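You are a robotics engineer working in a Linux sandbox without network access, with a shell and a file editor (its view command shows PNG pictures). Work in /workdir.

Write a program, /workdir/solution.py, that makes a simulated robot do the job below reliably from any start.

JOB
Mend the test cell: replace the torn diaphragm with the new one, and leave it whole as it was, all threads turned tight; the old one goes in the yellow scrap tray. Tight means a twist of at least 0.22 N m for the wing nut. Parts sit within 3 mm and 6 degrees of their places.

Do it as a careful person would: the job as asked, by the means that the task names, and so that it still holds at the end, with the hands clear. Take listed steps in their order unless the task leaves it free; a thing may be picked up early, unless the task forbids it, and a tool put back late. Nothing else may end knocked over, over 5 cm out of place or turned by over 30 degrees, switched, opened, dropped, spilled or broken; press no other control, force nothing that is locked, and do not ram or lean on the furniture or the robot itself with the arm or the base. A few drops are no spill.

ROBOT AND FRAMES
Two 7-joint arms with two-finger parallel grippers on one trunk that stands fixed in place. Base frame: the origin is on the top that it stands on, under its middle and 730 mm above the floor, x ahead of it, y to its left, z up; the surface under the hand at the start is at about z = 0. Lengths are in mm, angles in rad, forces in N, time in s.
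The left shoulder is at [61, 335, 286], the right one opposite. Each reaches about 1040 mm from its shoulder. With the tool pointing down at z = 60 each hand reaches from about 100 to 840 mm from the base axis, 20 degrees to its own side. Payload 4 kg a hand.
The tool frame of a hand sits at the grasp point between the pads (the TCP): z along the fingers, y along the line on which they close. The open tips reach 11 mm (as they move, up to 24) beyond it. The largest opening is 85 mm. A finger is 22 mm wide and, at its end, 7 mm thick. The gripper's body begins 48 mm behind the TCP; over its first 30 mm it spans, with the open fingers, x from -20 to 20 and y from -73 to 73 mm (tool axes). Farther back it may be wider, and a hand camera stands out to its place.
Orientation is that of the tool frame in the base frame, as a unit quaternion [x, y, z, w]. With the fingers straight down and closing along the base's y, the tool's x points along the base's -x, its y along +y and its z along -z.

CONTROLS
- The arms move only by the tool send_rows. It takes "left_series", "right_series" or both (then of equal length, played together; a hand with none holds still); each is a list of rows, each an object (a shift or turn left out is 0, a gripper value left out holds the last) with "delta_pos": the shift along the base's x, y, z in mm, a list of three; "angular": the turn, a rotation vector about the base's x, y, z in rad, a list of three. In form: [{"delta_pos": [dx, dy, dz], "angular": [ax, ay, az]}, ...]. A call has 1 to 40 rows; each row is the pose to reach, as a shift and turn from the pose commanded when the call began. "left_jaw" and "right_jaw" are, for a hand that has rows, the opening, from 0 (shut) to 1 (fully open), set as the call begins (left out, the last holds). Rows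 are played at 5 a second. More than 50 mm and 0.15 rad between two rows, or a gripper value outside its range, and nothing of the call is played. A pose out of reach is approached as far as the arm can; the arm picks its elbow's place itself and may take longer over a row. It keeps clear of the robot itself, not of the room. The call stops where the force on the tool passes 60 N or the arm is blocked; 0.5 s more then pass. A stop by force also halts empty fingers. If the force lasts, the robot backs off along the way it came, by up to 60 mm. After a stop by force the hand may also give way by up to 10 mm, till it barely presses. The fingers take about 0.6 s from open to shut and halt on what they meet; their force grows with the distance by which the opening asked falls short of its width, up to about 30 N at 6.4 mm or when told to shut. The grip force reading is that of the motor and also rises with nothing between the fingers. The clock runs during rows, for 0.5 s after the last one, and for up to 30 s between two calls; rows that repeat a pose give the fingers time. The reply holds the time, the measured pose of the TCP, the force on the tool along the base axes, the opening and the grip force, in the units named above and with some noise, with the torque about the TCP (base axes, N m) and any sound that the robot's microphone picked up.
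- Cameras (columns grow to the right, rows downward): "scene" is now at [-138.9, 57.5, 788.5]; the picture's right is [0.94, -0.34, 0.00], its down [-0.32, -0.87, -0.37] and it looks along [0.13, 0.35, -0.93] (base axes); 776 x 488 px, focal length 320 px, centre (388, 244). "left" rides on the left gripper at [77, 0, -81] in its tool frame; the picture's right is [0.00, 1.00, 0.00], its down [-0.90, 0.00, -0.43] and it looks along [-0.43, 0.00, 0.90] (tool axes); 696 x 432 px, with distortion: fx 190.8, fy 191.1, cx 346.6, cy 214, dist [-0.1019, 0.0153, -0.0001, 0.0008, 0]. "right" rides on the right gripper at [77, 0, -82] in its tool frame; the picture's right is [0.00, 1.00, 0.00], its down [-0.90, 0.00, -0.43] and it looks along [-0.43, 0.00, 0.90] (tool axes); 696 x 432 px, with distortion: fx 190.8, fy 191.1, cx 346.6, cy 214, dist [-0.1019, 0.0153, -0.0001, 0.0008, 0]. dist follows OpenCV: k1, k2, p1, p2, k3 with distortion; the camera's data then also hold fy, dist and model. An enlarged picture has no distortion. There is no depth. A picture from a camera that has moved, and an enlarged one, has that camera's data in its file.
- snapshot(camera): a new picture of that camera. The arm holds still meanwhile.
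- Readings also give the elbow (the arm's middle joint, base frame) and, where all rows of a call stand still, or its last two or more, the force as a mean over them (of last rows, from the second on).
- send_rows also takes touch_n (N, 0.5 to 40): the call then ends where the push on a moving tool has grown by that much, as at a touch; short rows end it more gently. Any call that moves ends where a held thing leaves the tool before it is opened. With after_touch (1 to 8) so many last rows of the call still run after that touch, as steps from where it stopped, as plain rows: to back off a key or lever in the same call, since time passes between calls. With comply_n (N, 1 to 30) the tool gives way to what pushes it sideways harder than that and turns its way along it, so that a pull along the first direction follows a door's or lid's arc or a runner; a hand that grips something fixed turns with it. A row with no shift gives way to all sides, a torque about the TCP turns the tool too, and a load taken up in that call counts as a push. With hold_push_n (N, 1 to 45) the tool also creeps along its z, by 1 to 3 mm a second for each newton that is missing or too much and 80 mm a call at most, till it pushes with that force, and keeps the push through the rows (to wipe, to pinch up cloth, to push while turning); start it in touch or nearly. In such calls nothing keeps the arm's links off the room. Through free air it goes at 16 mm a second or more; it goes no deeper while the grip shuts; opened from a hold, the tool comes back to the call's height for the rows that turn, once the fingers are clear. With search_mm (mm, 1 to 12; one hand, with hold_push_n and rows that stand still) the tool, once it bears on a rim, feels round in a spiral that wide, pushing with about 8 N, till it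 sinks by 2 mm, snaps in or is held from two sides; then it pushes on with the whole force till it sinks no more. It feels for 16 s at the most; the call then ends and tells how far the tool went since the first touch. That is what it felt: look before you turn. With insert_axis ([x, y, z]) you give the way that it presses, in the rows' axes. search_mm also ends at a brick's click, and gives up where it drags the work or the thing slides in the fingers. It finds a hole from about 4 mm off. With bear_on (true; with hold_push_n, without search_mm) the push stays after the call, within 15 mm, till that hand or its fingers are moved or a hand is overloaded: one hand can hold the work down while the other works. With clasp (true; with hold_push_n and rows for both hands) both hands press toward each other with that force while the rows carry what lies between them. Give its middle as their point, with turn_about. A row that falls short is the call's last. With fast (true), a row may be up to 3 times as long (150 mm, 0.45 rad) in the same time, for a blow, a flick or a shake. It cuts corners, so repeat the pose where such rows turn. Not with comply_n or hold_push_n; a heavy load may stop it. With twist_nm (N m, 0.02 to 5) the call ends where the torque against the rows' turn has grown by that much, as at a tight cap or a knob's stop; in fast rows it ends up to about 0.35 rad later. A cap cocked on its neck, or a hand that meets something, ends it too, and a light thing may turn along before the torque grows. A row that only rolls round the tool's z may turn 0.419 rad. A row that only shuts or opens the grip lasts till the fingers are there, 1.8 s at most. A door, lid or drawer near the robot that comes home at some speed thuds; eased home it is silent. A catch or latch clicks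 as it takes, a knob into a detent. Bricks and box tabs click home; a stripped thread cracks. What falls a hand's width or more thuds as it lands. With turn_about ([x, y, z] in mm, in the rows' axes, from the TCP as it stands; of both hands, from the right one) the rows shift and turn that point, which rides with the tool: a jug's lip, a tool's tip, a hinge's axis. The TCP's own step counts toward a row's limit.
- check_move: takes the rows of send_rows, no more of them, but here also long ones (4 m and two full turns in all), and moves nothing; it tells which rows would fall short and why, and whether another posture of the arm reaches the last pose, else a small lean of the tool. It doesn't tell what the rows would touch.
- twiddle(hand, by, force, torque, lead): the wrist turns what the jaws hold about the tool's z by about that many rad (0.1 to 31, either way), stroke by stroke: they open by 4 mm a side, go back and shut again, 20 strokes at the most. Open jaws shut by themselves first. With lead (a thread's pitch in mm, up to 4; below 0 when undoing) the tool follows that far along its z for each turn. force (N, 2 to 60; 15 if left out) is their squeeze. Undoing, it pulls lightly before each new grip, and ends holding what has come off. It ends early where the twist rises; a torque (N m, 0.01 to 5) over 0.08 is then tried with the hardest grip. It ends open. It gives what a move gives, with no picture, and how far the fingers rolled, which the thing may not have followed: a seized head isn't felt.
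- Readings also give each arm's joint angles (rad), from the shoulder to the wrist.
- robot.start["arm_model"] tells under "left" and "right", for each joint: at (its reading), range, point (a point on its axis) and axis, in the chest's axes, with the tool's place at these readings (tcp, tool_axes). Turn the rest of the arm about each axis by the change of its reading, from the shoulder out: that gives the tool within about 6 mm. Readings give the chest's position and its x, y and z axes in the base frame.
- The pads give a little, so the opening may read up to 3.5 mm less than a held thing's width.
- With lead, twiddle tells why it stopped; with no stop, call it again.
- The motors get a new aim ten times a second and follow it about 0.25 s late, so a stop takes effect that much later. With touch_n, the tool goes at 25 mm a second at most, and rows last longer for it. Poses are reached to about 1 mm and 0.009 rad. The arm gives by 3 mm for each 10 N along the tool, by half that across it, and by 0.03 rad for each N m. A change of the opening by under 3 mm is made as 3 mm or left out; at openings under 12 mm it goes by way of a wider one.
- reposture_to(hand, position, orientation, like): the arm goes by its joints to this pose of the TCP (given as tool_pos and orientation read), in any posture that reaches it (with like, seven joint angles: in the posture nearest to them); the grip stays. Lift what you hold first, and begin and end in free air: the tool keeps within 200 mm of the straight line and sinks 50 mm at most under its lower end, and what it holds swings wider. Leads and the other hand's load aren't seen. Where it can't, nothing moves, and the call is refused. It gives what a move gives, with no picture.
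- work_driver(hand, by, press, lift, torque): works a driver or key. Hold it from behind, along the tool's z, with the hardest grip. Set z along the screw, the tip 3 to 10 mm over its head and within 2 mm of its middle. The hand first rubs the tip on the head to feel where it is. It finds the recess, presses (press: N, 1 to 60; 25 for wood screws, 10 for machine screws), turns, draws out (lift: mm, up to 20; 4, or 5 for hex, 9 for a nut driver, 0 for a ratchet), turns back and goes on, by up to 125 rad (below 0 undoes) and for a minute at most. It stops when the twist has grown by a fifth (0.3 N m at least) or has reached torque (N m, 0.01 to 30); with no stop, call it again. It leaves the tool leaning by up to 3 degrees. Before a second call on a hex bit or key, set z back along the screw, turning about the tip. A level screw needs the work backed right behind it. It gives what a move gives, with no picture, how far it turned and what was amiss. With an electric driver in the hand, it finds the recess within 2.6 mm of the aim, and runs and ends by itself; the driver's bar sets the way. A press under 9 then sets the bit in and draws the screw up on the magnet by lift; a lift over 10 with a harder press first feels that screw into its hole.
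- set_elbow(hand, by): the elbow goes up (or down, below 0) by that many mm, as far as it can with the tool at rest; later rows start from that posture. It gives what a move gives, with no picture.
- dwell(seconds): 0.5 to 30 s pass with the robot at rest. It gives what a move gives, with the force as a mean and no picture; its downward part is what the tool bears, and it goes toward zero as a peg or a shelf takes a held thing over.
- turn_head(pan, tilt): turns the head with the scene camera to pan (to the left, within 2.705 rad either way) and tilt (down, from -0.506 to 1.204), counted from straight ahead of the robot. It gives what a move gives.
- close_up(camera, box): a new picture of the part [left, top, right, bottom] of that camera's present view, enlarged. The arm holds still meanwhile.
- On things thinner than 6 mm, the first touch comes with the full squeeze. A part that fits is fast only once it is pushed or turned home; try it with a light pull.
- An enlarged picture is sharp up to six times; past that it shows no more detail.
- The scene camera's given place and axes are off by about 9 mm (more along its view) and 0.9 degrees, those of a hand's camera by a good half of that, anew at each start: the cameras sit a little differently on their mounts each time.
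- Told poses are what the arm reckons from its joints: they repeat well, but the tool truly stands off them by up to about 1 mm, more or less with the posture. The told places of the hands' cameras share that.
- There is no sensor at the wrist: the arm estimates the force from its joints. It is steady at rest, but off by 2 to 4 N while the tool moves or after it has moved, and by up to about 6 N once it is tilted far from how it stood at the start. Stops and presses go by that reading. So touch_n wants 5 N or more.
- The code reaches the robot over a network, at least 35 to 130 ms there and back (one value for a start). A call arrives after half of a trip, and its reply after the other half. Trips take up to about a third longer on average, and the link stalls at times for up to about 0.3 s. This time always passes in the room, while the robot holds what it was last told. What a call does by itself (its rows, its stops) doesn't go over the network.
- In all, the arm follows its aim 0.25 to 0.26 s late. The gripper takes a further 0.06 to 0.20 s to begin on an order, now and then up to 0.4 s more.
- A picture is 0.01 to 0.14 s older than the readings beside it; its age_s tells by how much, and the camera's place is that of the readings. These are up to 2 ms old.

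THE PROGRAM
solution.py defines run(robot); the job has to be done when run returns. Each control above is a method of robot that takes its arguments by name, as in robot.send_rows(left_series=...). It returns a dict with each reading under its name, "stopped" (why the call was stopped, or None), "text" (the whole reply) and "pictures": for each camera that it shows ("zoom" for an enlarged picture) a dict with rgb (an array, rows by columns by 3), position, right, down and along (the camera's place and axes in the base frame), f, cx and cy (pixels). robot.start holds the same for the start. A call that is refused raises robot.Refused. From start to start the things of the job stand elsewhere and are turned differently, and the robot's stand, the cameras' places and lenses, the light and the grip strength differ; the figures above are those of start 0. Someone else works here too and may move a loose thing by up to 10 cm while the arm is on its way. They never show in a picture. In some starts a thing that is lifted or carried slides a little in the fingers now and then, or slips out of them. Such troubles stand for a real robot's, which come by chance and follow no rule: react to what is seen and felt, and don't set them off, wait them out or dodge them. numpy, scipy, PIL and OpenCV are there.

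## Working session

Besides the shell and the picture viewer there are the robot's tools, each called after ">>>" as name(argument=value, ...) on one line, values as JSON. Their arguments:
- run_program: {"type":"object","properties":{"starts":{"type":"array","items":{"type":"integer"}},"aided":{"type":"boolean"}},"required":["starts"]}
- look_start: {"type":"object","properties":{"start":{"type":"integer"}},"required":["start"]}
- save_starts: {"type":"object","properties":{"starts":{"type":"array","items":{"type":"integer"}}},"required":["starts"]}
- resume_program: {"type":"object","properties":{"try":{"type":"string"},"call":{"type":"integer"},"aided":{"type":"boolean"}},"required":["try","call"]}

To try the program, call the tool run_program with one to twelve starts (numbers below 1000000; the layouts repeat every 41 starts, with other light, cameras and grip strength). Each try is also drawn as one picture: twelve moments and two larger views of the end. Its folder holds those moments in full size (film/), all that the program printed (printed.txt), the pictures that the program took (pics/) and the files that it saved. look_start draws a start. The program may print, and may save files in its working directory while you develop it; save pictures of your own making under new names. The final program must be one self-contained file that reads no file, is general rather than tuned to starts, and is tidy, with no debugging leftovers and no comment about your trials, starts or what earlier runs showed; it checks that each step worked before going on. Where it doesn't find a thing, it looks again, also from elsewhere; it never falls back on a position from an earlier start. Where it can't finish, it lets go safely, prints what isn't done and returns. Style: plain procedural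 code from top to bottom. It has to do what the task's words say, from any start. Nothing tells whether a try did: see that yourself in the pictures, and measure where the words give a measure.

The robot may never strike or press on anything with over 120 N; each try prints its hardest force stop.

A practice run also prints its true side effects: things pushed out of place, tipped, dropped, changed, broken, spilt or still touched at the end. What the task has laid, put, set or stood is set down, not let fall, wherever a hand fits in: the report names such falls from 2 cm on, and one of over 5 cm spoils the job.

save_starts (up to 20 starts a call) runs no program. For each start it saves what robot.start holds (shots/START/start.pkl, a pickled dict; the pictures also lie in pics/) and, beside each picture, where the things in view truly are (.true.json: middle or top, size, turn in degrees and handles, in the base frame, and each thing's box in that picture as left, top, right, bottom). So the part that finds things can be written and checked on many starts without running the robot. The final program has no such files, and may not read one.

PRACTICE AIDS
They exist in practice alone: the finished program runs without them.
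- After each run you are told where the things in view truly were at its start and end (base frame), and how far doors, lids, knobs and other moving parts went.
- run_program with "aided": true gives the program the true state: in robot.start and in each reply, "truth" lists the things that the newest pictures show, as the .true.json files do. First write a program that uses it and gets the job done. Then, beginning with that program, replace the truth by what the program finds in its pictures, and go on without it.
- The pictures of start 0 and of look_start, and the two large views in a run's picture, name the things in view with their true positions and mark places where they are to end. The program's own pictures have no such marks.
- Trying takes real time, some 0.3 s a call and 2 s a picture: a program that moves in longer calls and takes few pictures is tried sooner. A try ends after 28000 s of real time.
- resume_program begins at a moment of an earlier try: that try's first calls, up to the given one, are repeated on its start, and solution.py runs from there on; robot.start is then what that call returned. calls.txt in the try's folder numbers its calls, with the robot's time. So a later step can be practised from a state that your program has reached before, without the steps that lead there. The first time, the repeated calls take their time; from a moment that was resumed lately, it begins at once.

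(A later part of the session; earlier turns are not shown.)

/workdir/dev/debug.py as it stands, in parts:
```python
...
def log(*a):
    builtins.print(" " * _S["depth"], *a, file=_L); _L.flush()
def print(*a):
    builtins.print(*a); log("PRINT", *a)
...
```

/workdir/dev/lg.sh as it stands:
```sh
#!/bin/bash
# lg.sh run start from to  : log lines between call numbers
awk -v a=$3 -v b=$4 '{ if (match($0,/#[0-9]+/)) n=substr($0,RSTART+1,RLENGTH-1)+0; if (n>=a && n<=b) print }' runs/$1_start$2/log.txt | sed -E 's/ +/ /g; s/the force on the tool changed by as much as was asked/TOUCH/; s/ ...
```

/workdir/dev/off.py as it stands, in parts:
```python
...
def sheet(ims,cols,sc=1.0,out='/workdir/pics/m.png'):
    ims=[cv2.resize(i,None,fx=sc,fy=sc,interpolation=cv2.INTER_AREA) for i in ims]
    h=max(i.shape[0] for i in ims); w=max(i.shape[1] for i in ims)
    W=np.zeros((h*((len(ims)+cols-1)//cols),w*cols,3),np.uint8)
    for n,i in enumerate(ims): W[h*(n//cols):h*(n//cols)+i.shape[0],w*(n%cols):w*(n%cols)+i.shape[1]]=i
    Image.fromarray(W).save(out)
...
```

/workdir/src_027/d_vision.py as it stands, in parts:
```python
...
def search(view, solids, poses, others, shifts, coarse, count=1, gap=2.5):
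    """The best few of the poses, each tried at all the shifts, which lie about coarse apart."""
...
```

```bash
cd /workdir; dev/lg.sh 028 54 380 436 230; dev/lg.sh 028 54 505 625 200 | head -90
```

```text
 #380 send3 t661 [324.3 197. 45.5] az29.9 F [-0.5, 1.9, -0.4] Tz 0.19 o 72.3 e521 j3 -0.50 j7 -0.91 {'touch_n': 12} 
 #381 send4 t663 [325. 197.4 26.4] az29.9 F [-0.5, 2.2, -0.3] Tz 0.33 o 72.3 e511 j3 -0.49 j7 -0.92 {'touch_n': 12} 
 #382 send3 t664 [325.2 197.7 26.6] az29.9 F [-0.1, 2.0, -0.6] Tz 0.07 o 54.1 e509 j3 -0.49 j7 -0.91 
 < note_grip ['clamp ring'] #383 False in hand [-0.29 -0. 26.6 ] n439 cpu 0.2
 #384 send2 t665 [325. 196.8 107.6] az29.9 F [0.4, 1.9, -3.1] Tz 0.2 o 54.1 e547 j3 -0.52 j7 -0.87 
 < pick ['clamp ring', 'seat'] #384 True checks 2 cpu 1.1
 > bring ['clamp ring', 'seat'] #384
 #386 send3 t667 [226.6 226.8 108.1] az45.2 F [1.1, 3.1, -2.0] Tz 0.25 o 0.0 e549 j3 -0.59 j7 -0.83 STOP 3 : the held thing left the tool
 PRINT The clamp ring has slipped out of the fingers.
 < bring ['clamp ring', 'seat'] #386 False checks 1 cpu 0.0
 > pick ['clamp ring', 'seat'] #386
 #388 send1 t668 [227.4 227. 150.1] az45.0 F [-1.3, 1.9, -0.6] Tz 0.02 o 0.0 e565 j3 -0.60 j7 -0.80 
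 #389 send3 t669 [185.8 194.5 239.4] az38.5 F [0.5, 1.8, -2.1] Tz 0.34 o 85.1 e616 j3 -0.61 j7 -0.93 
 < strays ['clamp ring'] #390 True [([361., 217.])] cpu 0.2
 < locate ['clamp ring'] #391 0.279 q [0.28, 0.18, 0.17, 0.23, 0.32, 0.24] at [226.23 226.85 39. ] cpu 11.2
 < locate ['clamp ring'] #392 0.461 q [0.46, 0.21, 0.19, 0.49, 0.2, 0.27] at [363.31 224.63 0. ] cpu 8.7
 < plan_taking ['clamp ring'] #394 (([363.31, 224.63, 26. , 1.57, 0. ]), ([225.94, 226.02, 65. , 0.79, -0. ])) checks 2 cpu 0.1
 #395 send7 t692 [364. 224.8 239.6] az90.0 F [-0.2, 1.4, -2.0] Tz 0.13 o 72.3 e534 j3 -0.74 j7 0.26 
 #396 send3 t693 [362.2 224.6 107.5] az89.8 F [-0.5, 1.4, -1.7] Tz 0.18 o 72.3 e498 j3 -0.73 j7 0.15 
 < locate ['clamp ring'] #397 0.545 q [0.55, 0.25, 0.22] at [362.97 224.28 -0. ] cpu 0.7
 #398 send2 t695 [363.8 224.5 57. ] az90.3 F [-0.4, 0.7, -1.0] Tz 0.25 o 72.3 e478 j3 -0.70 j7 0.14 
 #399 send3 t696 [362.5 224.3 45.2] az90.0 F [0.2, 1.9, -1.1] Tz 0.14 o 72.3 e471 j3 -0.70 j7 0.14 {'touch_n': 12} 
 #400 send4 t698 [362.9 223.2 25.8] az90.0 F [0.4, 2.4, -2.0] Tz 0.2 o 72.3 e462 j3 -0.68 j7 0.13 {'touch_n': 12} 
 #401 send3 t699 [363.1 224.5 26.4] az90.0 F [-0.4, 1.0, -2.5] Tz 0.27 o 54.7 e463 j3 -0.68 j7 0.12 
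 #402 TRUTH clamp ring [363.0, 225.0, 7.0] yaw 109.0 tilt 180
 #402 TRUTH spring cap [335.0, 289.0, 8.0] yaw -70.0 tilt 0
 < note_grip ['clamp ring'] #402 False in hand [-0.29 0. 26.4 ] n327 cpu 0.2
 #403 send2 t700 [362.8 223.5 108.2] az90.0 F [0.7, 3.7, -4.6] Tz 0.14 o 54.7 e499 j3 -0.73 j7 0.16 
 < pick ['clamp ring', 'seat'] #403 True checks 3 cpu 21.2
 > bring ['clamp ring', 'seat'] #403
 #405 send7 t703 [226.8 226.8 108.4] az45.0 F [0.8, 2.4, -2.9] Tz 0.24 o 54.7 e550 j3 -0.58 j7 -0.82 
 > lower_onto [] #405
 #406 TRUTH clamp ring [228.0, 228.0, 89.0] yaw 64.0 tilt 180
 < measure_sag [] #406 False clamp ring in hand [-0.29 0. 26.4 ] err [-1.31 -1.38 0. ] yaw -40.6 true 64.0 tilt 180/0.1 cpu 0.1
 #407 send1 t704 [225.7 226.4 88.3] az45.3 F [0.1, 1.9, -1.3] Tz 0.23 o 54.7 e543 j3 -0.56 j7 -0.83 
 #408 send2 t705 [225.8 225.7 79.7] az44.8 F [-0.5, 2.3, -1.4] Tz 0.27 o 54.7 e539 j3 -0.56 j7 -0.84 {'touch_n': 12} 
 #409 send2 t706 [226.5 226.3 76. ] az45.3 F [0.3, 1.5, -2.0] Tz 0.26 o 54.7 e537 j3 -0.56 j7 -0.83 {'touch_n': 12} 
 #410 send12 t708 [226.4 227.3 67.2] az45.4 F [-0.2, 1.4, -1.7] Tz 0.36 o 54.7 e534 j3 -0.55 j7 -0.84 {'touch_n': 6} STOP 10 : TOUCH; the commanded pose now lies on the row's line, as far along as the tool got
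 #411 send6 t710 [226.4 226.5 65.8] az45.5 F [0.3, 1.5, -3.0] Tz 0.1 o 54.4 e535 j3 -0.55 j7 -0.84 {'touch_n': 10} STOP 6 : TOUCH; the commanded pose now lies on the row's line, as far along as the tool got
 < lower_onto [] #411 True off goal [0.3 0.57 0.4 ] cpu 0.1
 < bring ['clamp ring', 'seat'] #411 [225.94 226.02 39. ] checks 1 cpu 0.2
 > release ['clamp ring'] #411
 #412 send3 t712 [226.5 226.7 66. ] az45.0 F [0.4, 1.8, -1.5] Tz 0.03 o 71.5 e533 j3 -0.55 j7 -0.84 
 #413 send1 t713 [226.2 226.7 109. ] az45.2 F [1.6, 2.5, -1.4] Tz 0.02 o 71.5 e552 j3 -0.56 j7 -0.82 
 #414 TRUTH clamp ring [227.0, 228.0, 48.0] yaw 61.0 tilt 176
 < locate ['clamp ring'] #414 0.296 q [0.3, 0.27, 0.29] at [225.88 226.94 39. ] err [-1.12 -1.06 -2. ] yaw -40.1 true 61.0 tilt 176/0.0 cpu 0.6
 < release ['clamp ring'] #414 True cpu 0.6
 < carry ['clamp ring', 'seat'] #414 False checks 7 cpu 23.1
 > carry ['piston', 'seat'] #414
 > pick ['piston', 'seat'] #414
 < plan_taking ['piston'] #416 (([162.32, 84.93, 39.5 , 0.79, 0. ]), ([225.94, 226.02, 78.5 , 0.79, -0. ])) checks 2 cpu 0.1
 #417 send1 t714 [226. 226.2 121. ] az45.0 F [1.3, 1.8, -2.2] Tz -0.04 o 72.0 e557 j3 -0.56 j7 -0.81 
 #418 send4 t716 [162.2 85.2 121.8] az45.0 F [1.7, 2.1, -0.1] Tz 0.11 o 40.0 e636 j3 -0.62 j7 -0.96 
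 < locate ['piston'] #419 0.44 q [0.44, 0.23, 0.15] at [162.33 84.95 0. ] err [-0.67 -1.05 -0.5 ] yaw 45.6 true -134.0 tilt 0/0.0 cpu 0.6
 #420 send2 t718 [162.5 84.7 68.6] az45.0 F [0.1, 0.7, -1.8] Tz 0.23 o 40.0 e613 j3 -0.54 j7 -1.02 
 #421 send2 t719 [162.8 85.6 59.9] az45.0 F [0.9, 1.3, -2.1] Tz 0.15 o 40.0 e609 j3 -0.53 j7 -1.03 {'touch_n': 12} 
 #422 send5 t720 [162.2 84.2 39.4] az45.0 F [-0.1, 1.6, -0.7] Tz 0.19 o 39.7 e599 j3 -0.49 j7 -1.05 {'touch_n': 12} 
 #423 send3 t722 [162.3 84.4 39.8] az45.4 F [-0.3, 1.5, -0.8] Tz 0.22 o 22.1 e599 j3 -0.49 j7 -1.04 
 < note_grip ['piston'] #424 False in hand [ 0.45 0. 39.8 ] n198 cpu 0.1
 #425 send2 t723 [162.2 85.2 121.4] az45.4 F [-0.5, 2.2, -2.6] Tz 0.17 o 22.1 e635 j3 -0.62 j7 -0.96 
 < pick ['piston', 'seat'] #425 True checks 2 cpu 0.8
 > bring ['piston', 'seat'] #425
 #427 send4 t725 [225.5 225.9 121.5] az45.0 F [1.6, 1.1, -2.0] Tz 0.19 o 22.1 e557 j3 -0.56 j7 -0.80 
 > lower_onto [] #427
 < measure_sag [] #428 False piston in hand [ 0.45 0. 39.8 ] err [-0.25 0.1 0.2 ] yaw 45.2 true -135.0 tilt 0/0.2 cpu 0.1
 #429 send1 t726 [225.5 225.5 114.4] az45.0 F [1.9, 3.3, -1.6] Tz 0.09 o 22.1 e555 j3 -0.56 j7 -0.81 
 #430 send2 t727 [225.9 225.3 108.3] az45.0 F [1.8, 2.2, -0.2] Tz 0.38 o 22.1 e553 j3 -0.55 j7 -0.81 {'touch_n': 12} 
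 #431 send2 t728 [225.1 226.2 100.4] az45.0 F [0.7, 1.3, -1.1] Tz 0.15 o 22.1 e549 j3 -0.55 j7 -0.81 {'touch_n': 12} 
 #432 send19 t732 [225.2 225.5 78.5] az45.0 F [1.7, 1.3, 0.7] Tz 0.22 o 22.1 e539 j3 -0.55 j7 -0.84 {'touch_n': 6} STOP 19 : TOUCH; the commanded pose now lies on the row's line, as far along as the tool got
 < lower_onto [] #432 True off goal [-0.5 -0.24 -0.3 ] cpu 0.1
 < bring ['piston', 'seat'] #432 [225.94 226.02 39. ] checks 1 cpu 0.2
 > release ['piston'] #432
 #433 send3 t734 [225.2 225.5 78.4] az45.0 F [1.8, 1.8, -0.5] Tz 0.37 o 40.0 e539 j3 -0.55 j7 -0.84 
 #434 send1 t735 [225.5 225.7 120.5] az45.0 F [-0.5, 1.9, -1.4] Tz 0.31 o 40.0 e558 j3 -0.57 j7 -0.81 
 < locate ['piston'] #435 0.375 q [0.38, 0.26, 0.29] at [224.53 225.11 39. ] err [-1.47 -1.89 -0.5 ] yaw 45.2 true -135.0 tilt 0/0.0 cpu 0.4
 < release ['piston'] #435 True cpu 0.4
 < carry ['piston', 'seat'] #435 False checks 3 cpu 1.4
 > carry ['spring', 'seat'] #435
 > pick ['spring', 'seat'] #435
 #505 send4 t852 [212.1 340.6 136.9] az45.3 F [0.2, 0.6, -1.2] Tz 0.14 o 65.3 e462 j3 -0.49 j7 -0.69 
 < locate ['cover'] #506 0.455 q [0.46, 0.45, 0.25] at [211.12 339.78 -0. ] err [-0.88 -0.22 -0. ] yaw 45.3 true -135.0 tilt 0/0.0 cpu 1.1
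 #507 send2 t854 [210.1 340.2 70.1] az45.0 F [1.5, 0.5, -1.6] Tz 0.28 o 65.6 e447 j3 -0.47 j7 -0.73 
 #508 send3 t856 [211.5 339.6 58.8] az45.0 F [0.4, 0.7, 1.4] Tz 0.2 o 65.3 e443 j3 -0.47 j7 -0.73 {'touch_n': 12} 
 #509 send4 t858 [211.4 339.5 37.6] az45.0 F [-0.1, 0.7, 0.0] Tz 0.23 o 65.3 e430 j3 -0.49 j7 -0.74 {'touch_n': 12} 
 #510 send3 t860 [211.8 338.8 38.2] az45.0 F [-0.1, 1.9, -0.9] Tz 0.25 o 44.0 e433 j3 -0.48 j7 -0.75 
 < note_grip ['cover'] #511 False in hand [ 0.13 -0. 38.19] n244 cpu 0.1
 #512 send3 t861 [210.9 339.5 138.3] az45.0 F [1.8, 1.1, -2.1] Tz 0.12 o 44.0 e467 j3 -0.48 j7 -0.70 
 < pick ['cover', 'seat'] #512 True checks 2 cpu 1.3
 > bring ['cover', 'seat'] #512
 #514 send4 t863 [226.2 226.8 138.5] az45.0 F [0.3, 0.6, -4.0] Tz 0.13 o 44.0 e565 j3 -0.55 j7 -0.78 
 > lower_onto [] #514
 < measure_sag [] #515 False cover in hand [ 0.13 -0. 38.19] err [-0.59 -1.1 0.31] yaw 45.3 true -135.0 tilt 0/0.4 cpu 0.1
 < measure_twist [] #515 0.0 cpu 0.6
 #516 send1 t866 [226.4 224.6 144.1] az44.4 F [0.2, 1.6, -2.9] Tz 0.28 o 44.0 e568 j3 -0.55 j7 -0.79 
 #517 send2 t867 [225.9 225.9 136.6] az45.0 F [-0.1, 2.9, -3.8] Tz 0.21 o 44.0 e565 j3 -0.55 j7 -0.78 {'touch_n': 12} 
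 #518 send2 t868 [225.4 226.3 129.9] az45.0 F [-0.9, 2.3, -4.5] Tz 0.26 o 44.0 e563 j3 -0.54 j7 -0.79 {'touch_n': 12} 
 #519 send30 t874 [225.1 225.6 94. ] az45.0 F [0.9, 0.6, -2.3] Tz 0.12 o 44.0 e550 j3 -0.52 j7 -0.81 {'touch_n': 6} STOP 26 : TOUCH; the commanded pose now lies on the row's line, as far along as the 
 #520 send6 t875 [225.1 225.5 93.7] az45.0 F [0.7, 0.6, -2.2] Tz 0.28 o 44.0 e550 j3 -0.52 j7 -0.80 {'touch_n': 10} STOP 5 : TOUCH; the commanded pose now lies on the row's line, as far along as the t
 #521 send2 t876 [225.7 225.6 144.2] az45.0 F [0.8, 3.3, -4.2] Tz 0.25 o 44.0 e569 j3 -0.53 j7 -0.77 
 #522 TRUTH cell cover [226.0, 227.0, 125.0] yaw -135.0 tilt 3
 < measure_sag [] #522 False cover in hand [ 0.13 -0. 38.19] err [-0.14 -1.28 0.01] yaw 45.3 true -135.0 tilt 3/0.5 cpu 0.1
 < measure_twist [] #522 0.0 cpu 0.9
 #523 send1 t878 [226.4 226.5 143.9] az44.5 F [0.9, 2.2, -3.4] Tz 0.05 o 44.0 e567 j3 -0.53 j7 -0.78 
 #524 send2 t879 [226.1 226.7 136.4] az45.0 F [1.2, 2.5, -2.6] Tz 0.2 o 44.0 e565 j3 -0.53 j7 -0.78 {'touch_n': 12} 
 #525 send2 t880 [226.7 226.5 131.5] az45.0 F [1.5, 2.8, -1.9] Tz 0.32 o 44.0 e564 j3 -0.53 j7 -0.78 {'touch_n': 12} 
 #526 send31 t886 [226.2 225.8 96.9] az45.0 F [0.3, 1.5, -1.7] Tz 0.25 o 44.0 e552 j3 -0.50 j7 -0.80 {'touch_n': 6} STOP 24 : TOUCH; the commanded pose now lies on the row's line, as far along as the 
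 #527 send8 t888 [226.1 225.9 94.9] az45.0 F [-0.2, 0.6, -2.1] Tz 0.19 o 44.0 e552 j3 -0.50 j7 -0.80 {'touch_n': 10} STOP 7 : TOUCH; the commanded pose now lies on the row's line, as far along as the 
 #528 send2 t889 [226. 225.8 143.4] az45.0 F [0.1, 2.9, -5.6] Tz 0.22 o 44.0 e570 j3 -0.52 j7 -0.77 
 < measure_sag [] #529 False cover in hand [ 0.13 -0. 38.19] err [-0.73 -1.03 0.21] yaw 45.3 true -135.0 tilt 0/0.5 cpu 0.1
 < measure_twist [] #529 0.0 cpu 0.7
 #530 send1 t890 [226.1 227.4 144.3] az44.5 F [-0.5, 1.7, -3.9] Tz 0.12 o 44.0 e567 j3 -0.51 j7 -0.77 
 #531 send2 t891 [225.5 226.6 138.1] az45.0 F [0.5, 1.8, -2.8] Tz 0.26 o 44.0 e569 j3 -0.51 j7 -0.77 {'touch_n': 12} 
 #532 send2 t892 [225.4 226.9 129.4] az44.5 F [0.2, 1.3, -1.4] Tz 0.11 o 44.0 e563 j3 -0.50 j7 -0.78 {'touch_n': 12} 
 #533 send30 t898 [225.8 226.3 94.8] az44.6 F [-0.6, -0.2, -1.6] Tz 0.22 o 44.0 e551 j3 -0.48 j7 -0.79 {'touch_n': 6} STOP 27 : TOUCH; the commanded pose now lies on the row's line, as far along as th
 #534 send7 t900 [225.5 226.1 94. ] az44.6 F [-0.1, -0.1, -2.0] Tz 0.18 o 44.0 e551 j3 -0.48 j7 -0.79 {'touch_n': 10} STOP 5 : TOUCH; the commanded pose now lies on the row's line, as far along as the
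 #535 send2 t901 [225.9 226. 144.5] az44.6 F [0.3, 2.3, -4.7] Tz 0.16 o 44.0 e570 j3 -0.50 j7 -0.76 
 < measure_sag [] #536 False cover in hand [ 0.13 -0. 38.19] err [ 0.14 -0.97 0.31] yaw 44.8 true -135.0 tilt 1/0.2 cpu 0.1
 < measure_twist [] #536 0.0 cpu 0.6
 #537 send1 t903 [224.9 226.2 143.8] az45.0 F [-0.2, 2.6, -2.4] Tz 0.25 o 44.0 e571 j3 -0.50 j7 -0.76 
 #538 send2 t904 [225. 226.4 137.7] az44.7 F [-0.1, 2.8, -2.6] Tz 0.17 o 44.0 e568 j3 -0.50 j7 -0.77 {'touch_n': 12} 
 #539 send2 t905 [224.8 226.3 129.9] az44.7 F [0.9, 2.1, -1.3] Tz 0.27 o 44.0 e565 j3 -0.49 j7 -0.77 {'touch_n': 12} 
 #540 send30 t911 [224.9 225.5 93.3] az44.7 F [-0.1, -0.2, -1.4] Tz 0.25 o 44.0 e552 j3 -0.47 j7 -0.79 {'touch_n': 6} STOP 28 : TOUCH; the commanded pose now lies on the row's line, as far along as th
 #541 send6 t913 [224.8 225.5 93.3] az44.7 F [-0.1, 0.0, -1.3] Tz 0.17 o 44.0 e552 j3 -0.47 j7 -0.78 {'touch_n': 10} STOP 5 : TOUCH; the commanded pose now lies on the row's line, as far along as the 
 #542 send2 t914 [224.8 226. 143.9] az44.7 F [0.0, 1.9, -1.4] Tz 0.05 o 44.0 e571 j3 -0.48 j7 -0.76 
 < measure_sag [] #543 False cover in hand [ 0.13 -0. 38.19] err [ 0.03 -0.93 0.71] yaw 44.9 true -134.0 tilt 4/0.3 cpu 0.1
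 < measure_twist [] #543 0.0 cpu 0.8
 #544 send1 t915 [225.7 225.2 144.3] az44.7 F [0.2, 2.0, -1.2] Tz 0.05 o 44.0 e572 j3 -0.48 j7 -0.76 
 #545 send2 t916 [224.7 226.1 137.3] az45.2 F [0.0, 2.8, -1.2] Tz 0.29 o 44.0 e569 j3 -0.48 j7 -0.75 {'touch_n': 12} 
 #546 send2 t917 [225.5 224.5 130.1] az44.8 F [-0.2, 2.3, -1.1] Tz 0.22 o 44.0 e568 j3 -0.48 j7 -0.76 {'touch_n': 12} 
 #547 send30 t924 [225. 224.9 93.2] az44.9 F [1.9, 2.6, -2.1] Tz 0.24 o 44.0 e553 j3 -0.46 j7 -0.77 {'touch_n': 6} STOP 28 : TOUCH; the commanded pose now lies on the row's line, as far along as the t
 #548 send6 t925 [225. 224.8 93.1] az44.9 F [1.4, 2.7, -1.6] Tz 0.29 o 44.0 e554 j3 -0.46 j7 -0.77 {'touch_n': 10} STOP 6 : TOUCH; the commanded pose now lies on the row's line, as far along as the to
 #549 send2 t926 [225. 224.1 143.5] az44.9 F [1.3, 1.1, -5.2] Tz 0.17 o 44.0 e573 j3 -0.47 j7 -0.74 
 < measure_sag [] #550 False cover in hand [ 0.13 -0. 38.19] err [ 0.16 -0.86 0.31] yaw 45.1 true -134.0 tilt 4/0.4 cpu 0.1
 < measure_twist [] #550 0.0 cpu 0.9
 #551 send1 t928 [226.3 225.5 144.5] az44.9 F [1.3, 1.0, -4.7] Tz 0.09 o 44.0 e572 j3 -0.47 j7 -0.74 
 #552 send2 t929 [226.5 225.7 137.2] az44.9 F [1.1, 2.0, -2.8] Tz 0.13 o 44.0 e570 j3 -0.46 j7 -0.75 {'touch_n': 12} 
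 #553 send2 t930 [225.7 224.5 129.8] az44.9 F [1.9, 1.8, -3.7] Tz 0.16 o 44.0 e569 j3 -0.47 j7 -0.76 {'touch_n': 12} 
 #554 send30 t937 [225.2 224.7 93.1] az44.9 F [0.6, 2.3, -3.6] Tz 0.12 o 44.0 e556 j3 -0.45 j7 -0.77 {'touch_n': 6} STOP 29 : TOUCH; the commanded pose now lies on the row's line, as far along as the 
 #555 send6 t938 [225.1 224.8 93.1] az44.9 F [0.4, 2.2, -3.6] Tz 0.22 o 44.0 e556 j3 -0.44 j7 -0.77 {'touch_n': 10} STOP 6 : TOUCH; the commanded pose now lies on the row's line, as far along as the t
 #556 send2 t939 [225.4 224.6 143.5] az44.4 F [1.7, 2.1, -4.7] Tz 0.16 o 44.0 e574 j3 -0.46 j7 -0.74 
 < measure_sag [] #557 False cover in hand [ 0.13 -0. 38.19] err [-0.46 -1.33 0.31] yaw 44.6 true -135.0 tilt 4/0.5 cpu 0.1
 < measure_twist [] #557 0.0 cpu 1.1
 #558 send1 t941 [227. 225.9 144.1] az44.9 F [1.3, 1.3, -3.8] Tz 0.19 o 44.0 e574 j3 -0.46 j7 -0.74 
 #559 send2 t942 [226. 225.3 137.7] az45.0 F [0.9, 2.1, -2.6] Tz 0.3 o 44.0 e570 j3 -0.45 j7 -0.74 {'touch_n': 12} 
 #560 send2 t944 [227.1 225.8 129.9] az44.9 F [-0.4, 1.7, -2.9] Tz 0.47 o 44.0 e568 j3 -0.45 j7 -0.74 {'touch_n': 12} 
 #561 send30 t950 [226.5 225.8 94.3] az44.9 F [0.2, 1.4, -2.3] Tz 0.16 o 44.0 e555 j3 -0.43 j7 -0.75 {'touch_n': 6} STOP 28 : TOUCH; the commanded pose now lies on the row's line, as far along as the 
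 #562 send7 t951 [226.4 225.8 94.1] az45.0 F [0.5, 1.7, -2.8] Tz 0.27 o 44.0 e555 j3 -0.43 j7 -0.75 {'touch_n': 10} STOP 5 : TOUCH; the commanded pose now lies on the row's line, as far along as the t
 #563 send2 t952 [226.8 225.3 143.8] az44.9 F [0.7, 1.5, -3.8] Tz 0.09 o 44.0 e573 j3 -0.45 j7 -0.73 
 < measure_sag [] #564 False cover in hand [ 0.13 -0. 38.19] err [-0.06 -0.63 0.61] yaw 45.1 true -135.0 tilt 1/0.5 cpu 0.1
 < measure_twist [] #564 0.0 cpu 1.0
 #565 send1 t954 [226.8 228.3 144.7] az44.5 F [-0.1, 1.7, -2.6] Tz 0.11 o 44.0 e573 j3 -0.44 j7 -0.74 
 #566 send2 t955 [226.9 226.8 137. ] az45.0 F [0.1, 1.3, -1.8] Tz 0.27 o 44.0 e569 j3 -0.44 j7 -0.73 {'touch_n': 12} 
 #567 send2 t956 [227.4 227.5 130.5] az45.0 F [0.5, 0.6, -1.9] Tz 0.14 o 44.0 e569 j3 -0.44 j7 -0.73 {'touch_n': 12} 
 #568 send31 t961 [227.3 226.9 107.3] az45.0 F [1.5, -1.4, -2.1] Tz 0.22 o 44.0 e561 j3 -0.43 j7 -0.74 {'touch_n': 6} STOP 20 : TOUCH; the commanded pose now lies on the row's line, as far along as th
 #569 send15 t963 [227. 227. 107.3] az45.0 F [2.0, 0.7, -2.9] Tz 0.27 o 44.0 e561 j3 -0.43 j7 -0.74 {'touch_n': 10} STOP 6 : TOUCH; the commanded pose now lies on the row's line, as far along as the t
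 #570 send1 t964 [227. 226.6 144.6] az44.5 F [2.2, 1.7, -2.6] Tz 0.21 o 44.0 e574 j3 -0.43 j7 -0.73 
 < measure_sag [] #571 False cover in hand [ 0.13 -0. 38.19] err [ 0.28 -0.36 0.41] yaw 44.7 true -135.0 tilt 0/0.1 cpu 0.1
 < measure_twist [] #571 0.0 cpu 0.7
 #572 send1 t966 [226.1 228.3 143.5] az45.0 F [3.2, 0.7, -3.2] Tz 0.13 o 44.0 e573 j3 -0.44 j7 -0.72 
 #573 send2 t966 [226.2 227.8 137.4] az45.0 F [0.3, 2.0, -2.0] Tz 0.24 o 44.0 e571 j3 -0.43 j7 -0.73 {'touch_n': 12} 
 #574 send2 t968 [225.3 227.1 130.2] az44.7 F [1.4, 0.3, -1.9] Tz 0.06 o 44.0 e569 j3 -0.43 j7 -0.73 {'touch_n': 12} 
 #575 send31 t972 [225.5 227.2 107.4] az44.7 F [0.0, 1.5, -2.1] Tz 0.1 o 44.0 e561 j3 -0.42 j7 -0.74 {'touch_n': 6} STOP 20 : TOUCH; the commanded pose now lies on the row's line, as far along as the 
 #576 send15 t974 [225.4 227.2 107.3] az44.7 F [-0.2, 1.6, -2.5] Tz 0.05 o 44.0 e561 j3 -0.41 j7 -0.74 {'touch_n': 10} STOP 5 : TOUCH; the commanded pose now lies on the row's line, as far along as th
 #577 send1 t975 [225.3 226.5 144.8] az44.7 F [1.7, 2.3, -3.1] Tz 0.23 o 44.0 e575 j3 -0.43 j7 -0.72 
 < measure_sag [] #578 False cover in hand [ 0.13 -0. 38.19] err [-0.49 -0.4 0.61] yaw 44.9 true -135.0 tilt 0/0.4 cpu 0.1
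 < measure_twist [] #578 0.0 cpu 0.9
 #579 send1 t977 [224.6 227.3 143.4] az44.7 F [1.5, 1.8, -3.6] Tz 0.3 o 44.0 e574 j3 -0.43 j7 -0.73 
 #580 send2 t978 [224.8 227.4 136.7] az44.7 F [2.2, 2.2, -2.2] Tz 0.2 o 44.0 e572 j3 -0.42 j7 -0.73 {'touch_n': 12} 
 #581 send2 t979 [224.5 227.1 130.4] az45.2 F [1.9, 2.3, -3.3] Tz 0.25 o 44.0 e568 j3 -0.42 j7 -0.72 {'touch_n': 12} 
```

```bash
cd /workdir; cat dev/off.py; ls runs/028_start54 | head -100 | tr '\n' ' '; ls runs/028_start54/pics | wc -l; ls runs/028_start54/pics | head -5
```

```text
import pickle,json,glob,sys,time,os
from PIL import Image
for f in sorted(glob.glob('/workdir/src/[a-z]_*.py')): exec(compile(open(f).read(),f,'exec'))
np.set_printoptions(precision=2,suppress=True,linewidth=170)
def loadpic(png):
    d=json.load(open(png[:-4]+'.json')); d={k:(np.array(v) if isinstance(v,list) else v) for k,v in d.items()}
    d['rgb']=np.array(Image.open(png).convert('RGB')); return d
def draw(view,items,k=1,gap=1.0):
    im=cv2.resize(view['rgb'],None,fx=k,fy=k,interpolation=cv2.INTER_CUBIC)
    for it in items:
        P,T=seen_edges(view,it[0],it[1],it[2] if len(it)>2 else [],gap)
        for q in project(view,apply(it[1],P)): cv2.circle(im,tuple(np.round(((q+.5)*k-.5)*16).astype(int)),10,(0,255,0),-1,cv2.LINE_AA,4)
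    return im
def sheet(ims,cols,sc=1.0,out='/workdir/pics/m.png'):
    ims=[cv2.resize(i,None,fx=sc,fy=sc,interpolation=cv2.INTER_AREA) for i in ims]
    h=max(i.shape[0] for i in ims); w=max(i.shape[1] for i in ims)
    W=np.zeros((h*((len(ims)+cols-1)//cols),w*cols,3),np.uint8)
    for n,i in enumerate(ims): W[h*(n//cols):h*(n//cols)+i.shape[0],w*(n%cols):w*(n%cols)+i.shape[1]]=i
    Image.fromarray(W).save(out)
import builtins
def fit_dims(build,d,free,items,reaches=(1,.7,.5,.4,.3),gap=1.5,posefree=(1,1,0,0,0,1),prior=2.0):
    """items: list of [view,pose,others]; fits dims + per-item pose"""
    G=globals(); d=dict(d)
    def outl(dd,eye,tape):
        it=iter(tape) if tape else None
        def myint(x):
            if it is not None: return next(it)
            tape.append(builtins.int(x)); return tape[-1]
        sol=build(dd); G['int']=myint
        try: L=[outline(s,eye,gap) for s in sol]
        finally: del G['int']
        return sol,np.concatenate([l[0] for l in L]),np.concatenate([l[1] for l in L])
    pf=[i for i in range(6) if posefree[i]]
    for reach in reaches:
        n=len(free); blocks=[]
        for v,pose,others in items:
            eye=apply(inverse(pose),v['pose'][:3,3]); tape=[]
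            sol,P,T=outl(d,eye,tape)
            k=in_frame(v,project(v,apply(pose,P))); k[k]=~hidden(apply(pose,P[k]),v['pose'][:3,3],[(sol,pose)]+others+v['fingers'])
            q,nr=edges_in_picture(v,pose,P[k],T[k]); sc=pixels_per_mm(v,pose[:3,3])
            o,w=edge_offsets(v,q,nr,reach*sc)
            J=[]
            for f in free:
                dd=dict(d); dd[f]+=1e-3
                J.append(((project(v,apply(pose,outl(dd,eye,tape)[1][k]))-q)*nr).sum(1)/1e-3)
            for i in pf:
                J.append(((project(v,apply(nudged(pose,1e-4*np.eye(6)[i],pose),P[k]))-q)*nr).sum(1)/1e-4)
            blocks.append((np.stack(J,1)/sc,o/sc,w))
        m=len(pf); N=n+m*len(items); A=np.zeros((sum(len(b[1]) for b in blocks),N)); r=0
        for j,(J,o,w) in enumerate(blocks):
            A[r:r+len(o),:n]=J[:,:n]; A[r:r+len(o),n+m*j:n+m*j+m]=J[:,n:]; r+=len(o)
        sp=np.r_[[prior]*n,np.tile([2 if i<3 else .05 for i in pf],len(items))]
        o=np.concatenate([b[1] for b in blocks]); w=np.concatenate([b[2] for b in blocks])
        st=fit_step(A,o,w,reach,np.zeros(N),sp)
        for i,f in enumerate(free): d[f]=float(d[f]+st[i])
        for j,it in enumerate(items):
            s6=np.zeros(6); s6[pf]=st[n+m*j:n+m*j+m]; it[1]=nudged(it[1],s6,it[1])
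    return {k:round(v,2) for k,v in d.items()}
calls.txt film film.png log.txt maps.pkl pics printed.txt s0053_reach_nut.pkl s0053_unscrew.pkl s0119_carry.pkl s0129_reach_nut.pkl s0129_unscrew.pkl s0204_carry.pkl s0215_carry.pkl s0239_carry.pkl s0259_carry.pkl s0279_carry.pkl s0300_carry.pkl s0322_carry.pkl s0349_carry.pkl s0374_carry.pkl s0414_carry.pkl s0435_carry.pkl s0471_carry.pkl s0502_carry.pkl s1065_clear_away.pkl solution.py v0056_locate.pkl v0116_note_grip.pkl v0122_measure_sag.pkl v0129_locate.pkl v0135_locate.pkl v0201_note_grip.pkl v0208_measure_sag.pkl v0215_locate.pkl v0223_locate.pkl v0228_note_grip.pkl v0232_measure_sag.pkl v0239_locate.pkl v0243_locate.pkl v0248_note_grip.pkl v0252_measure_sag.pkl v0259_locate.pkl v0263_locate.pkl v0268_note_grip.pkl v0272_measure_sag.pkl v0279_locate.pkl v0284_locate.pkl v0289_note_grip.pkl v0293_measure_sag.pkl v0300_locate.pkl v0305_locate.pkl v0310_note_grip.pkl v0315_measure_sag.pkl v0322_locate.pkl v0329_locate.pkl v0334_note_grip.pkl v0340_measure_sag.pkl v0348_locate.pkl v0358_locate.pkl v0363_note_grip.pkl v0367_measure_sag.pkl v0374_locate.pkl v0378_locate.pkl v0383_note_grip.pkl v0391_locate.pkl v0392_locate.pkl v0397_locate.pkl v0402_note_grip.pkl v0406_measure_sag.pkl v0414_locate.pkl v0419_locate.pkl v0424_note_grip.pkl v0428_measure_sag.pkl v0435_locate.pkl v0439_locate.pkl v0450_locate.pkl v0451_locate.pkl v0455_locate.pkl v0460_note_grip.pkl v0464_measure_sag.pkl v0471_locate.pkl v0475_locate.pkl v0480_locate.pkl v0481_locate.pkl v0485_locate.pkl v0490_note_grip.pkl v0495_measure_sag.pkl v0502_locate.pkl v0506_locate.pkl v0511_note_grip.pkl v0515_measure_sag.pkl v0522_measure_sag.pkl v0529_measure_sag.pkl v0536_measure_sag.pkl v0543_measure_sag.pkl v0550_measure_sag.pkl v0557_measure_sag.pkl v0564_measure_sag.pkl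 v0571_measure_sag.pkl 352
000_left.json
000_left.png
000_right.json
000_right.png
000_scene.json
```

```bash
cd /workdir; cat > dev/vw.py <<'E'
import sys
exec(open('/workdir/dev/off.py').read())
def ldv(p):
    d=pickle.load(open(p,'rb')); v=d['view']; v['rgb']=cv2.imdecode(v['rgb'],1); return d
if __name__=='__main__':
    ims=[]
    for n in sys.argv[2:]:
        p=glob.glob('/workdir/runs/%s/v%04d_*.pkl'%(sys.argv[1],int(n)))[0]
        v=ldv(p)['view']; print(p,v['rgb'].shape)
        ims.append(cv2.resize(v['rgb'],(500,500),interpolation=cv2.INTER_AREA))
    sheet(ims,3)
E
python3 dev/vw.py 028_start54 378 397 383 402 305 414
```

```text
/workdir/runs/028_start54/v0378_locate.pkl (434, 696, 3)
/workdir/runs/028_start54/v0397_locate.pkl (434, 696, 3)
/workdir/runs/028_start54/v0383_note_grip.pkl (434, 696, 3)
/workdir/runs/028_start54/v0402_note_grip.pkl (434, 696, 3)
/workdir/runs/028_start54/v0305_locate.pkl (434, 696, 3)
/workdir/runs/028_start54/v0414_locate.pkl (434, 696, 3)
```

View /workdir/pics/m.png

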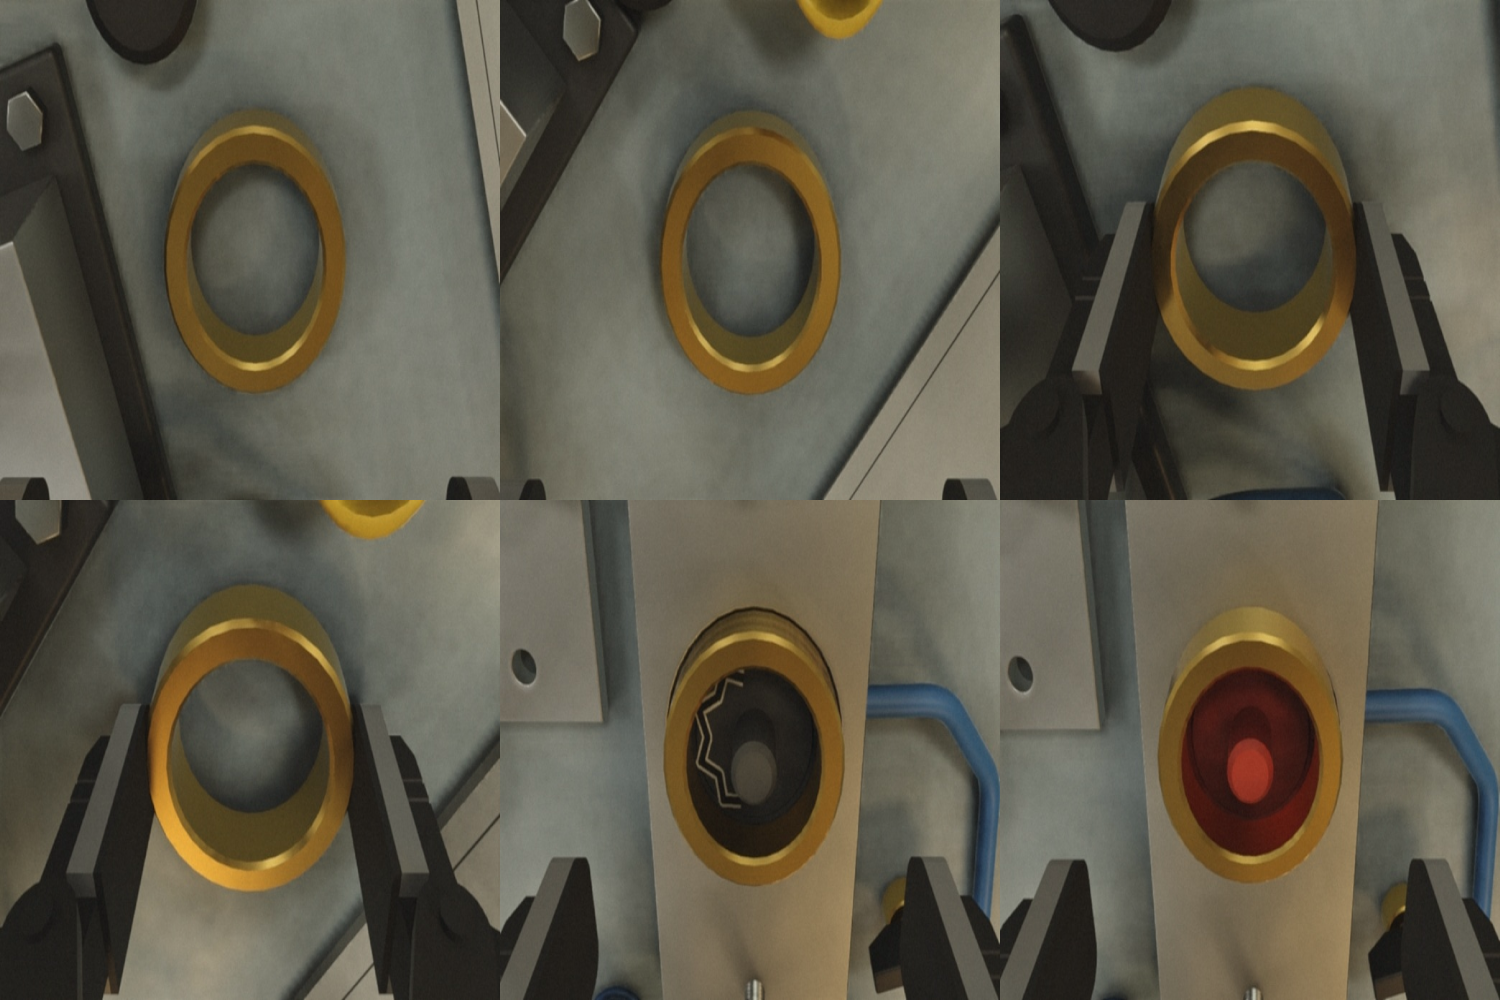

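```bash
cd /workdir; cat > dev/st1.py <<'E'
import re,glob,sys
part=sys.argv[1]
for f in sorted(glob.glob('/workdir/runs/02[0-9]_start*/log.txt')):
    L=open(f).read().split('\n'); on=False; out=[]
    for l in L:
        if "> bring ['%s', 'seat']"%part in l: on=True
        if not on: continue
        m=re.search(r"send\d+ t\d+ \[ *([-\d.]+) +([-\d.]+) +([-\d.]+) *\].*'touch_n': (6|10)\}",l)
        if m: out.append('%s:%s'%(m[4],m[3]))
        if '< measure_sag' in l:
            m=re.search(r"in hand \[(.*?)\]( err \[(.*?)\])?",l); out.append('| h%s e(%s)'%(m[1].split()[2],' '.join((m[3] or '').split()[:2])))
        if '< lower_onto' in l: out.append(re.sub(r'\s+',' ',l.split(' ',l.count(' ')-l.lstrip().count(' ')+4)[-1].split('checks')[0]))
        if '< locate' in l:
            m=re.search(r"#\d+ ([\d.]+) .*?(err \[.*?\]).*(tilt \S+)",l)
            out.append('=> '+(' '.join(m.groups()) if m else l[-80:])); on=False
    if out: print(f.split('/')[3],re.sub(r'\s+',' ',' '.join(out))[:260])
E
python3 dev/st1.py "clamp ring"
```

```text
023_start0 | h26.4 e(-0.15 -0.2) 6:65. True off goal [-0.13 0.39 -0.4 ] => 39. ] err [-0.31 -1.05 0. ] yaw 44.9 true -135.0 tilt 0/0.0 checks 0 cpu 0.4
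023_start1 | h25.5 e(0.02 0.09) 6:64.9 True off goal [0.23 0.46 0.4 ] => 39. ] err [-0.07 -0.17 0. ] yaw 89.5 true -90.0 tilt 0/0.0 checks 0 cpu 0.4
023_start10 | h25.8 e(0.55 -0.94) 6:65.7 True off goal [-0.09 -0.26 0.9 ] => 39. ] err [-0.06 0.23 0. ] yaw -0.4 true 180.0 tilt 0/0.0 checks 0 cpu 0.4
023_start13 | h25.3 e(-0.93 0.) 6:64.6 True off goal [ 0.36 -0.33 0.3 ] => 39. ] err [-2.32 0.1 0. ] yaw 44.7 true -135.0 tilt 0/0.0 checks 0 cpu 0.4
023_start35 | h26.3 e(0.4 -0.17) 6:65.2 True off goal [-0.16 0.15 -0.1 ] => 39. ] err [-0.21 -0.69 0. ] yaw 45.0 true -135.0 tilt 0/0.0 checks 0 cpu 0.5
023_start5 | h25.3 e(0.4 -0.44) 6:64.5 True off goal [0.32 0.36 0.2 ] => 39. ] err [ 0.49 -0.12 -0. ] yaw 44.7 true -135.0 tilt 0/0.0 checks 0 cpu 0.4
023_start6 | h26.1 e(-0.06 0.68) 6:64.6 True off goal [-0.19 0.05 -0.5 ] => 39. ] err [ 0.51 -0.08 0. ] yaw 45.1 true -135.0 tilt 0/0.0 checks 0 cpu 0.4
023_start7 | h26.15 e(0.33 -1.34) 6:64.9 True off goal [ 0.26 0.32 -0.25] => 39. ] err [-0.59 -0.31 -0. ] yaw -44.5 true -45.0 tilt 0/0.0 checks 0 cpu 0.4
024_start0 | h26. e(-0.44 -0.72) 6:64.8 True off goal [ 0.23 0.23 -0.2 ] => 0.55 err [-0.36 -1.45 0. ] tilt 0/0.0
024_start14 | h25.9 e(0.71 -0.07) 6:65.1 True off goal [-0.65 0.18 0.2 ] => 0.48 err [-0.65 0.14 0. ] tilt 0/0.0
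024_start17 | h25.8 e(0. -0.44) 6:64.5 True off goal [-0.05 0.28 -0.3 ] => 0.56 err [-0.47 0.1 0. ] tilt 0/0.0
024_start18 | h26.3 e(0.17 -0.77) 6:65. True off goal [-0.61 -0.64 -0.3 ] => 0.58 err [-0.84 0.08 0. ] tilt 0/0.0
024_start19 | h26.45 e(0.09 -0.14) 6:65.1 True off goal [-0.02 0.27 -0.34] => 0.52 err [-0.51 -0.24 0. ] tilt 0/0.0
024_start21 | h25.65 e(-0.69 0.4) 6:64.6 True off goal [-0.17 -0.22 -0.05] => 0.49 err [-0.67 0.38 0. ] tilt 0/0.0
024_start22 | h25.1 e(0.89 -0.15) 6:64.5 True off goal [0.44 0.06 0.4 ] => 0.62 err [-0.13 0.18 0. ] tilt 0/0.0
024_start24 | h26.4 e(-0.39 -0.91) 6:65.5 True off goal [0.45 0.29 0.1 ] => 0.59 err [-1.26 -0.36 0. ] tilt 0/0.0
024_start25 | h26.7 e(0.82 0.78) 6:65.3 True off goal [-0.27 0.25 -0.4 ] => 0.55 err [0.29 0.24 0. ] tilt 0/0.0
024_start3 | h25.65 e(1.45 -0.63) 6:64.8 True off goal [0.32 0.21 0.15] => 0.58 err [ 0.24 -0.56 0. ] tilt 0/0.0
024_start36 | h24.8 e(-0.47 0.38) 6:63.9 True off goal [0.11 0.31 0.1 ] => 0.59 err [-1.86 0.72 0. ] tilt 0/0.0
027_start17 | h25.7 e(0.35 -0.55) 6:64.5 True off goal [ 0.17 0.47 -0.2 ] => 0.55 err [-0.45 -0.31 0. ] tilt 0/0.0
027_start20 | h26. e(0.9 0.38) 6:64.9 True off goal [ 0.11 0.5 -0.1 ] => 0.6 err [ 0.37 -0.1 0. ] tilt 0/0.0
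027_start27 | h26. e(-0.38 0.12) 6:65. True off goal [-0.59 0. -0. ] => 0.61 err [ 0.03 0.23 -0. ] tilt 0/0.0
027_start28 | h26. e(-0.91 0.03) 6:64.7 True off goal [-0.23 0.01 -0.3 ] => 0.53 err [-1.66 0.9 0. ] tilt 0/0.0
027_start29 | h26.2 e(-0.8 -0.16) 6:67. 10:64.9 True off goal [-0.08 0.09 -0.3 ] => 0.5 err [-1.5 0.07 0. ] tilt 0/0.0
027_start31 | h26.4 e(0.47 -0.84) 6:65.1 True off goal [-0.35 0.16 -0.3 ] => 0.57 err [ 0.94 -0.61 0. ] tilt 0/0.0
027_start32 | h25.8 e(0.84 -0.53) 6:64.8 True off goal [ 0.19 -0.12 0. ] => 0.58 err [-0.6 -0.04 0. ] tilt 0/0.0
027_start33 | h25.8 e(-0.69 -0.35) 6:64.6 True off goal [ 0.32 0.49 -0.2 ] => 0.48 err [-0.85 -0.25 0. ] tilt 0/0.0
027_start34 | h28.85 e(0.38 -0.15) 6:68.2 True off goal [ 0.05 -0.15 0.35] => 0.55 err [-0.01 0.24 0. ] tilt 0/0.0
027_start37 | h26.2 e(0.62 -0.) 6:64.5 True off goal [ 0.52 -0.46 -0.7 ] => 0.6 err [ 0.39 -0.69 0. ] tilt 0/0.0
027_start38 | h26. e(-1.1 -0.13) 6:65.8 True off goal [-0.23 -0.31 0.8 ] => 0.64 err [-0.76 -0.25 0. ] tilt 0/0.0
028_start30 | h26.2 e(-0.54 -1.12) 6:65.1 True off goal [-0.07 -0.26 -0.1 ] => 0.636 err [-0.49 0.09 0. ] tilt 0/0.0
028_start34 | h29.81 e(-0.25 0.12) 6:69.1 True off goal [-0.14 0.05 0.36] => 0.517 err [-0.08 -0.06 -0. ] tilt 0/0.0
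028_start40 | h26. e(-0.25 -0.09) 6:64.5 True off goal [-0.17 -0.63 -0.5 ] => 0.529 err [0.03 0.23 0. ] tilt 0/0.0
028_start41 | h26.5 e(0.2 0.4) 6:65.5 True off goal [-0.03 0.65 -0. ] => 0.596 err [0.2 0.68 0. ] tilt 0/0.0
028_start43 | h25.9 e(-0.64 1.79) 6:64.8 True off goal [ 0.1 -0.07 -0.1 ] => 0.582 err [-0. 1.35 0. ] tilt 0/0.0
028_start46 | h26.4 e(1.25 0.53) 6:65.2 True off goal [ 0.02 0.2 -0.2 ] => 0.616 err [-0.81 -0.16 0. ] tilt 0/0.0
028_start48 | h26.1 e(0.07 -0.55) 6:64.8 True off goal [ 0.25 -0.57 -0.3 ] => 0.562 err [-0.25 -0.59 -0. ] tilt 0/0.0
028_start50 | h26.19 e(1.2 0.94) 6:65.1 True off goal [ 0.16 0.02 -0.09] => 0.675 err [ 0.1 -0.47 0. ] tilt 0/0.0
028_start52 | h26.8 e(-0.22 0.08) 6:65.4 True off goal [-0.07 -0.51 -0.4 ] => 0.609 err [-0.83 -0.47 0. ] tilt 0/0.0
028_start54 => 0.28, 0.18, 0.17, 0.23, 0.32, 0.24] at [226.23 226.85 39. ] checks 0 cpu 11.2 | h26.4 e(-1.31 -1.38) 6:67.2 10:65.8 True off goal [0.3 0.57 0.4 ] => 0.296 err [-1.12 -1.06 -2. ] tilt 176/0.0
028_start57 | h25.2 e(-0.14 -0.51) 6:64. True off goal [ 0.43 -0.16 -0.2 ] => 0.651 err [-0.27 -0.73 0. ] tilt 0/0.0
028_start77 | h26.1 e(0.06 -0.02) 6:66.6 True off goal [0. 0.34 1.5 ] => 0.579 err [-0.17 0.16 0. ] tilt 0/0.0
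```

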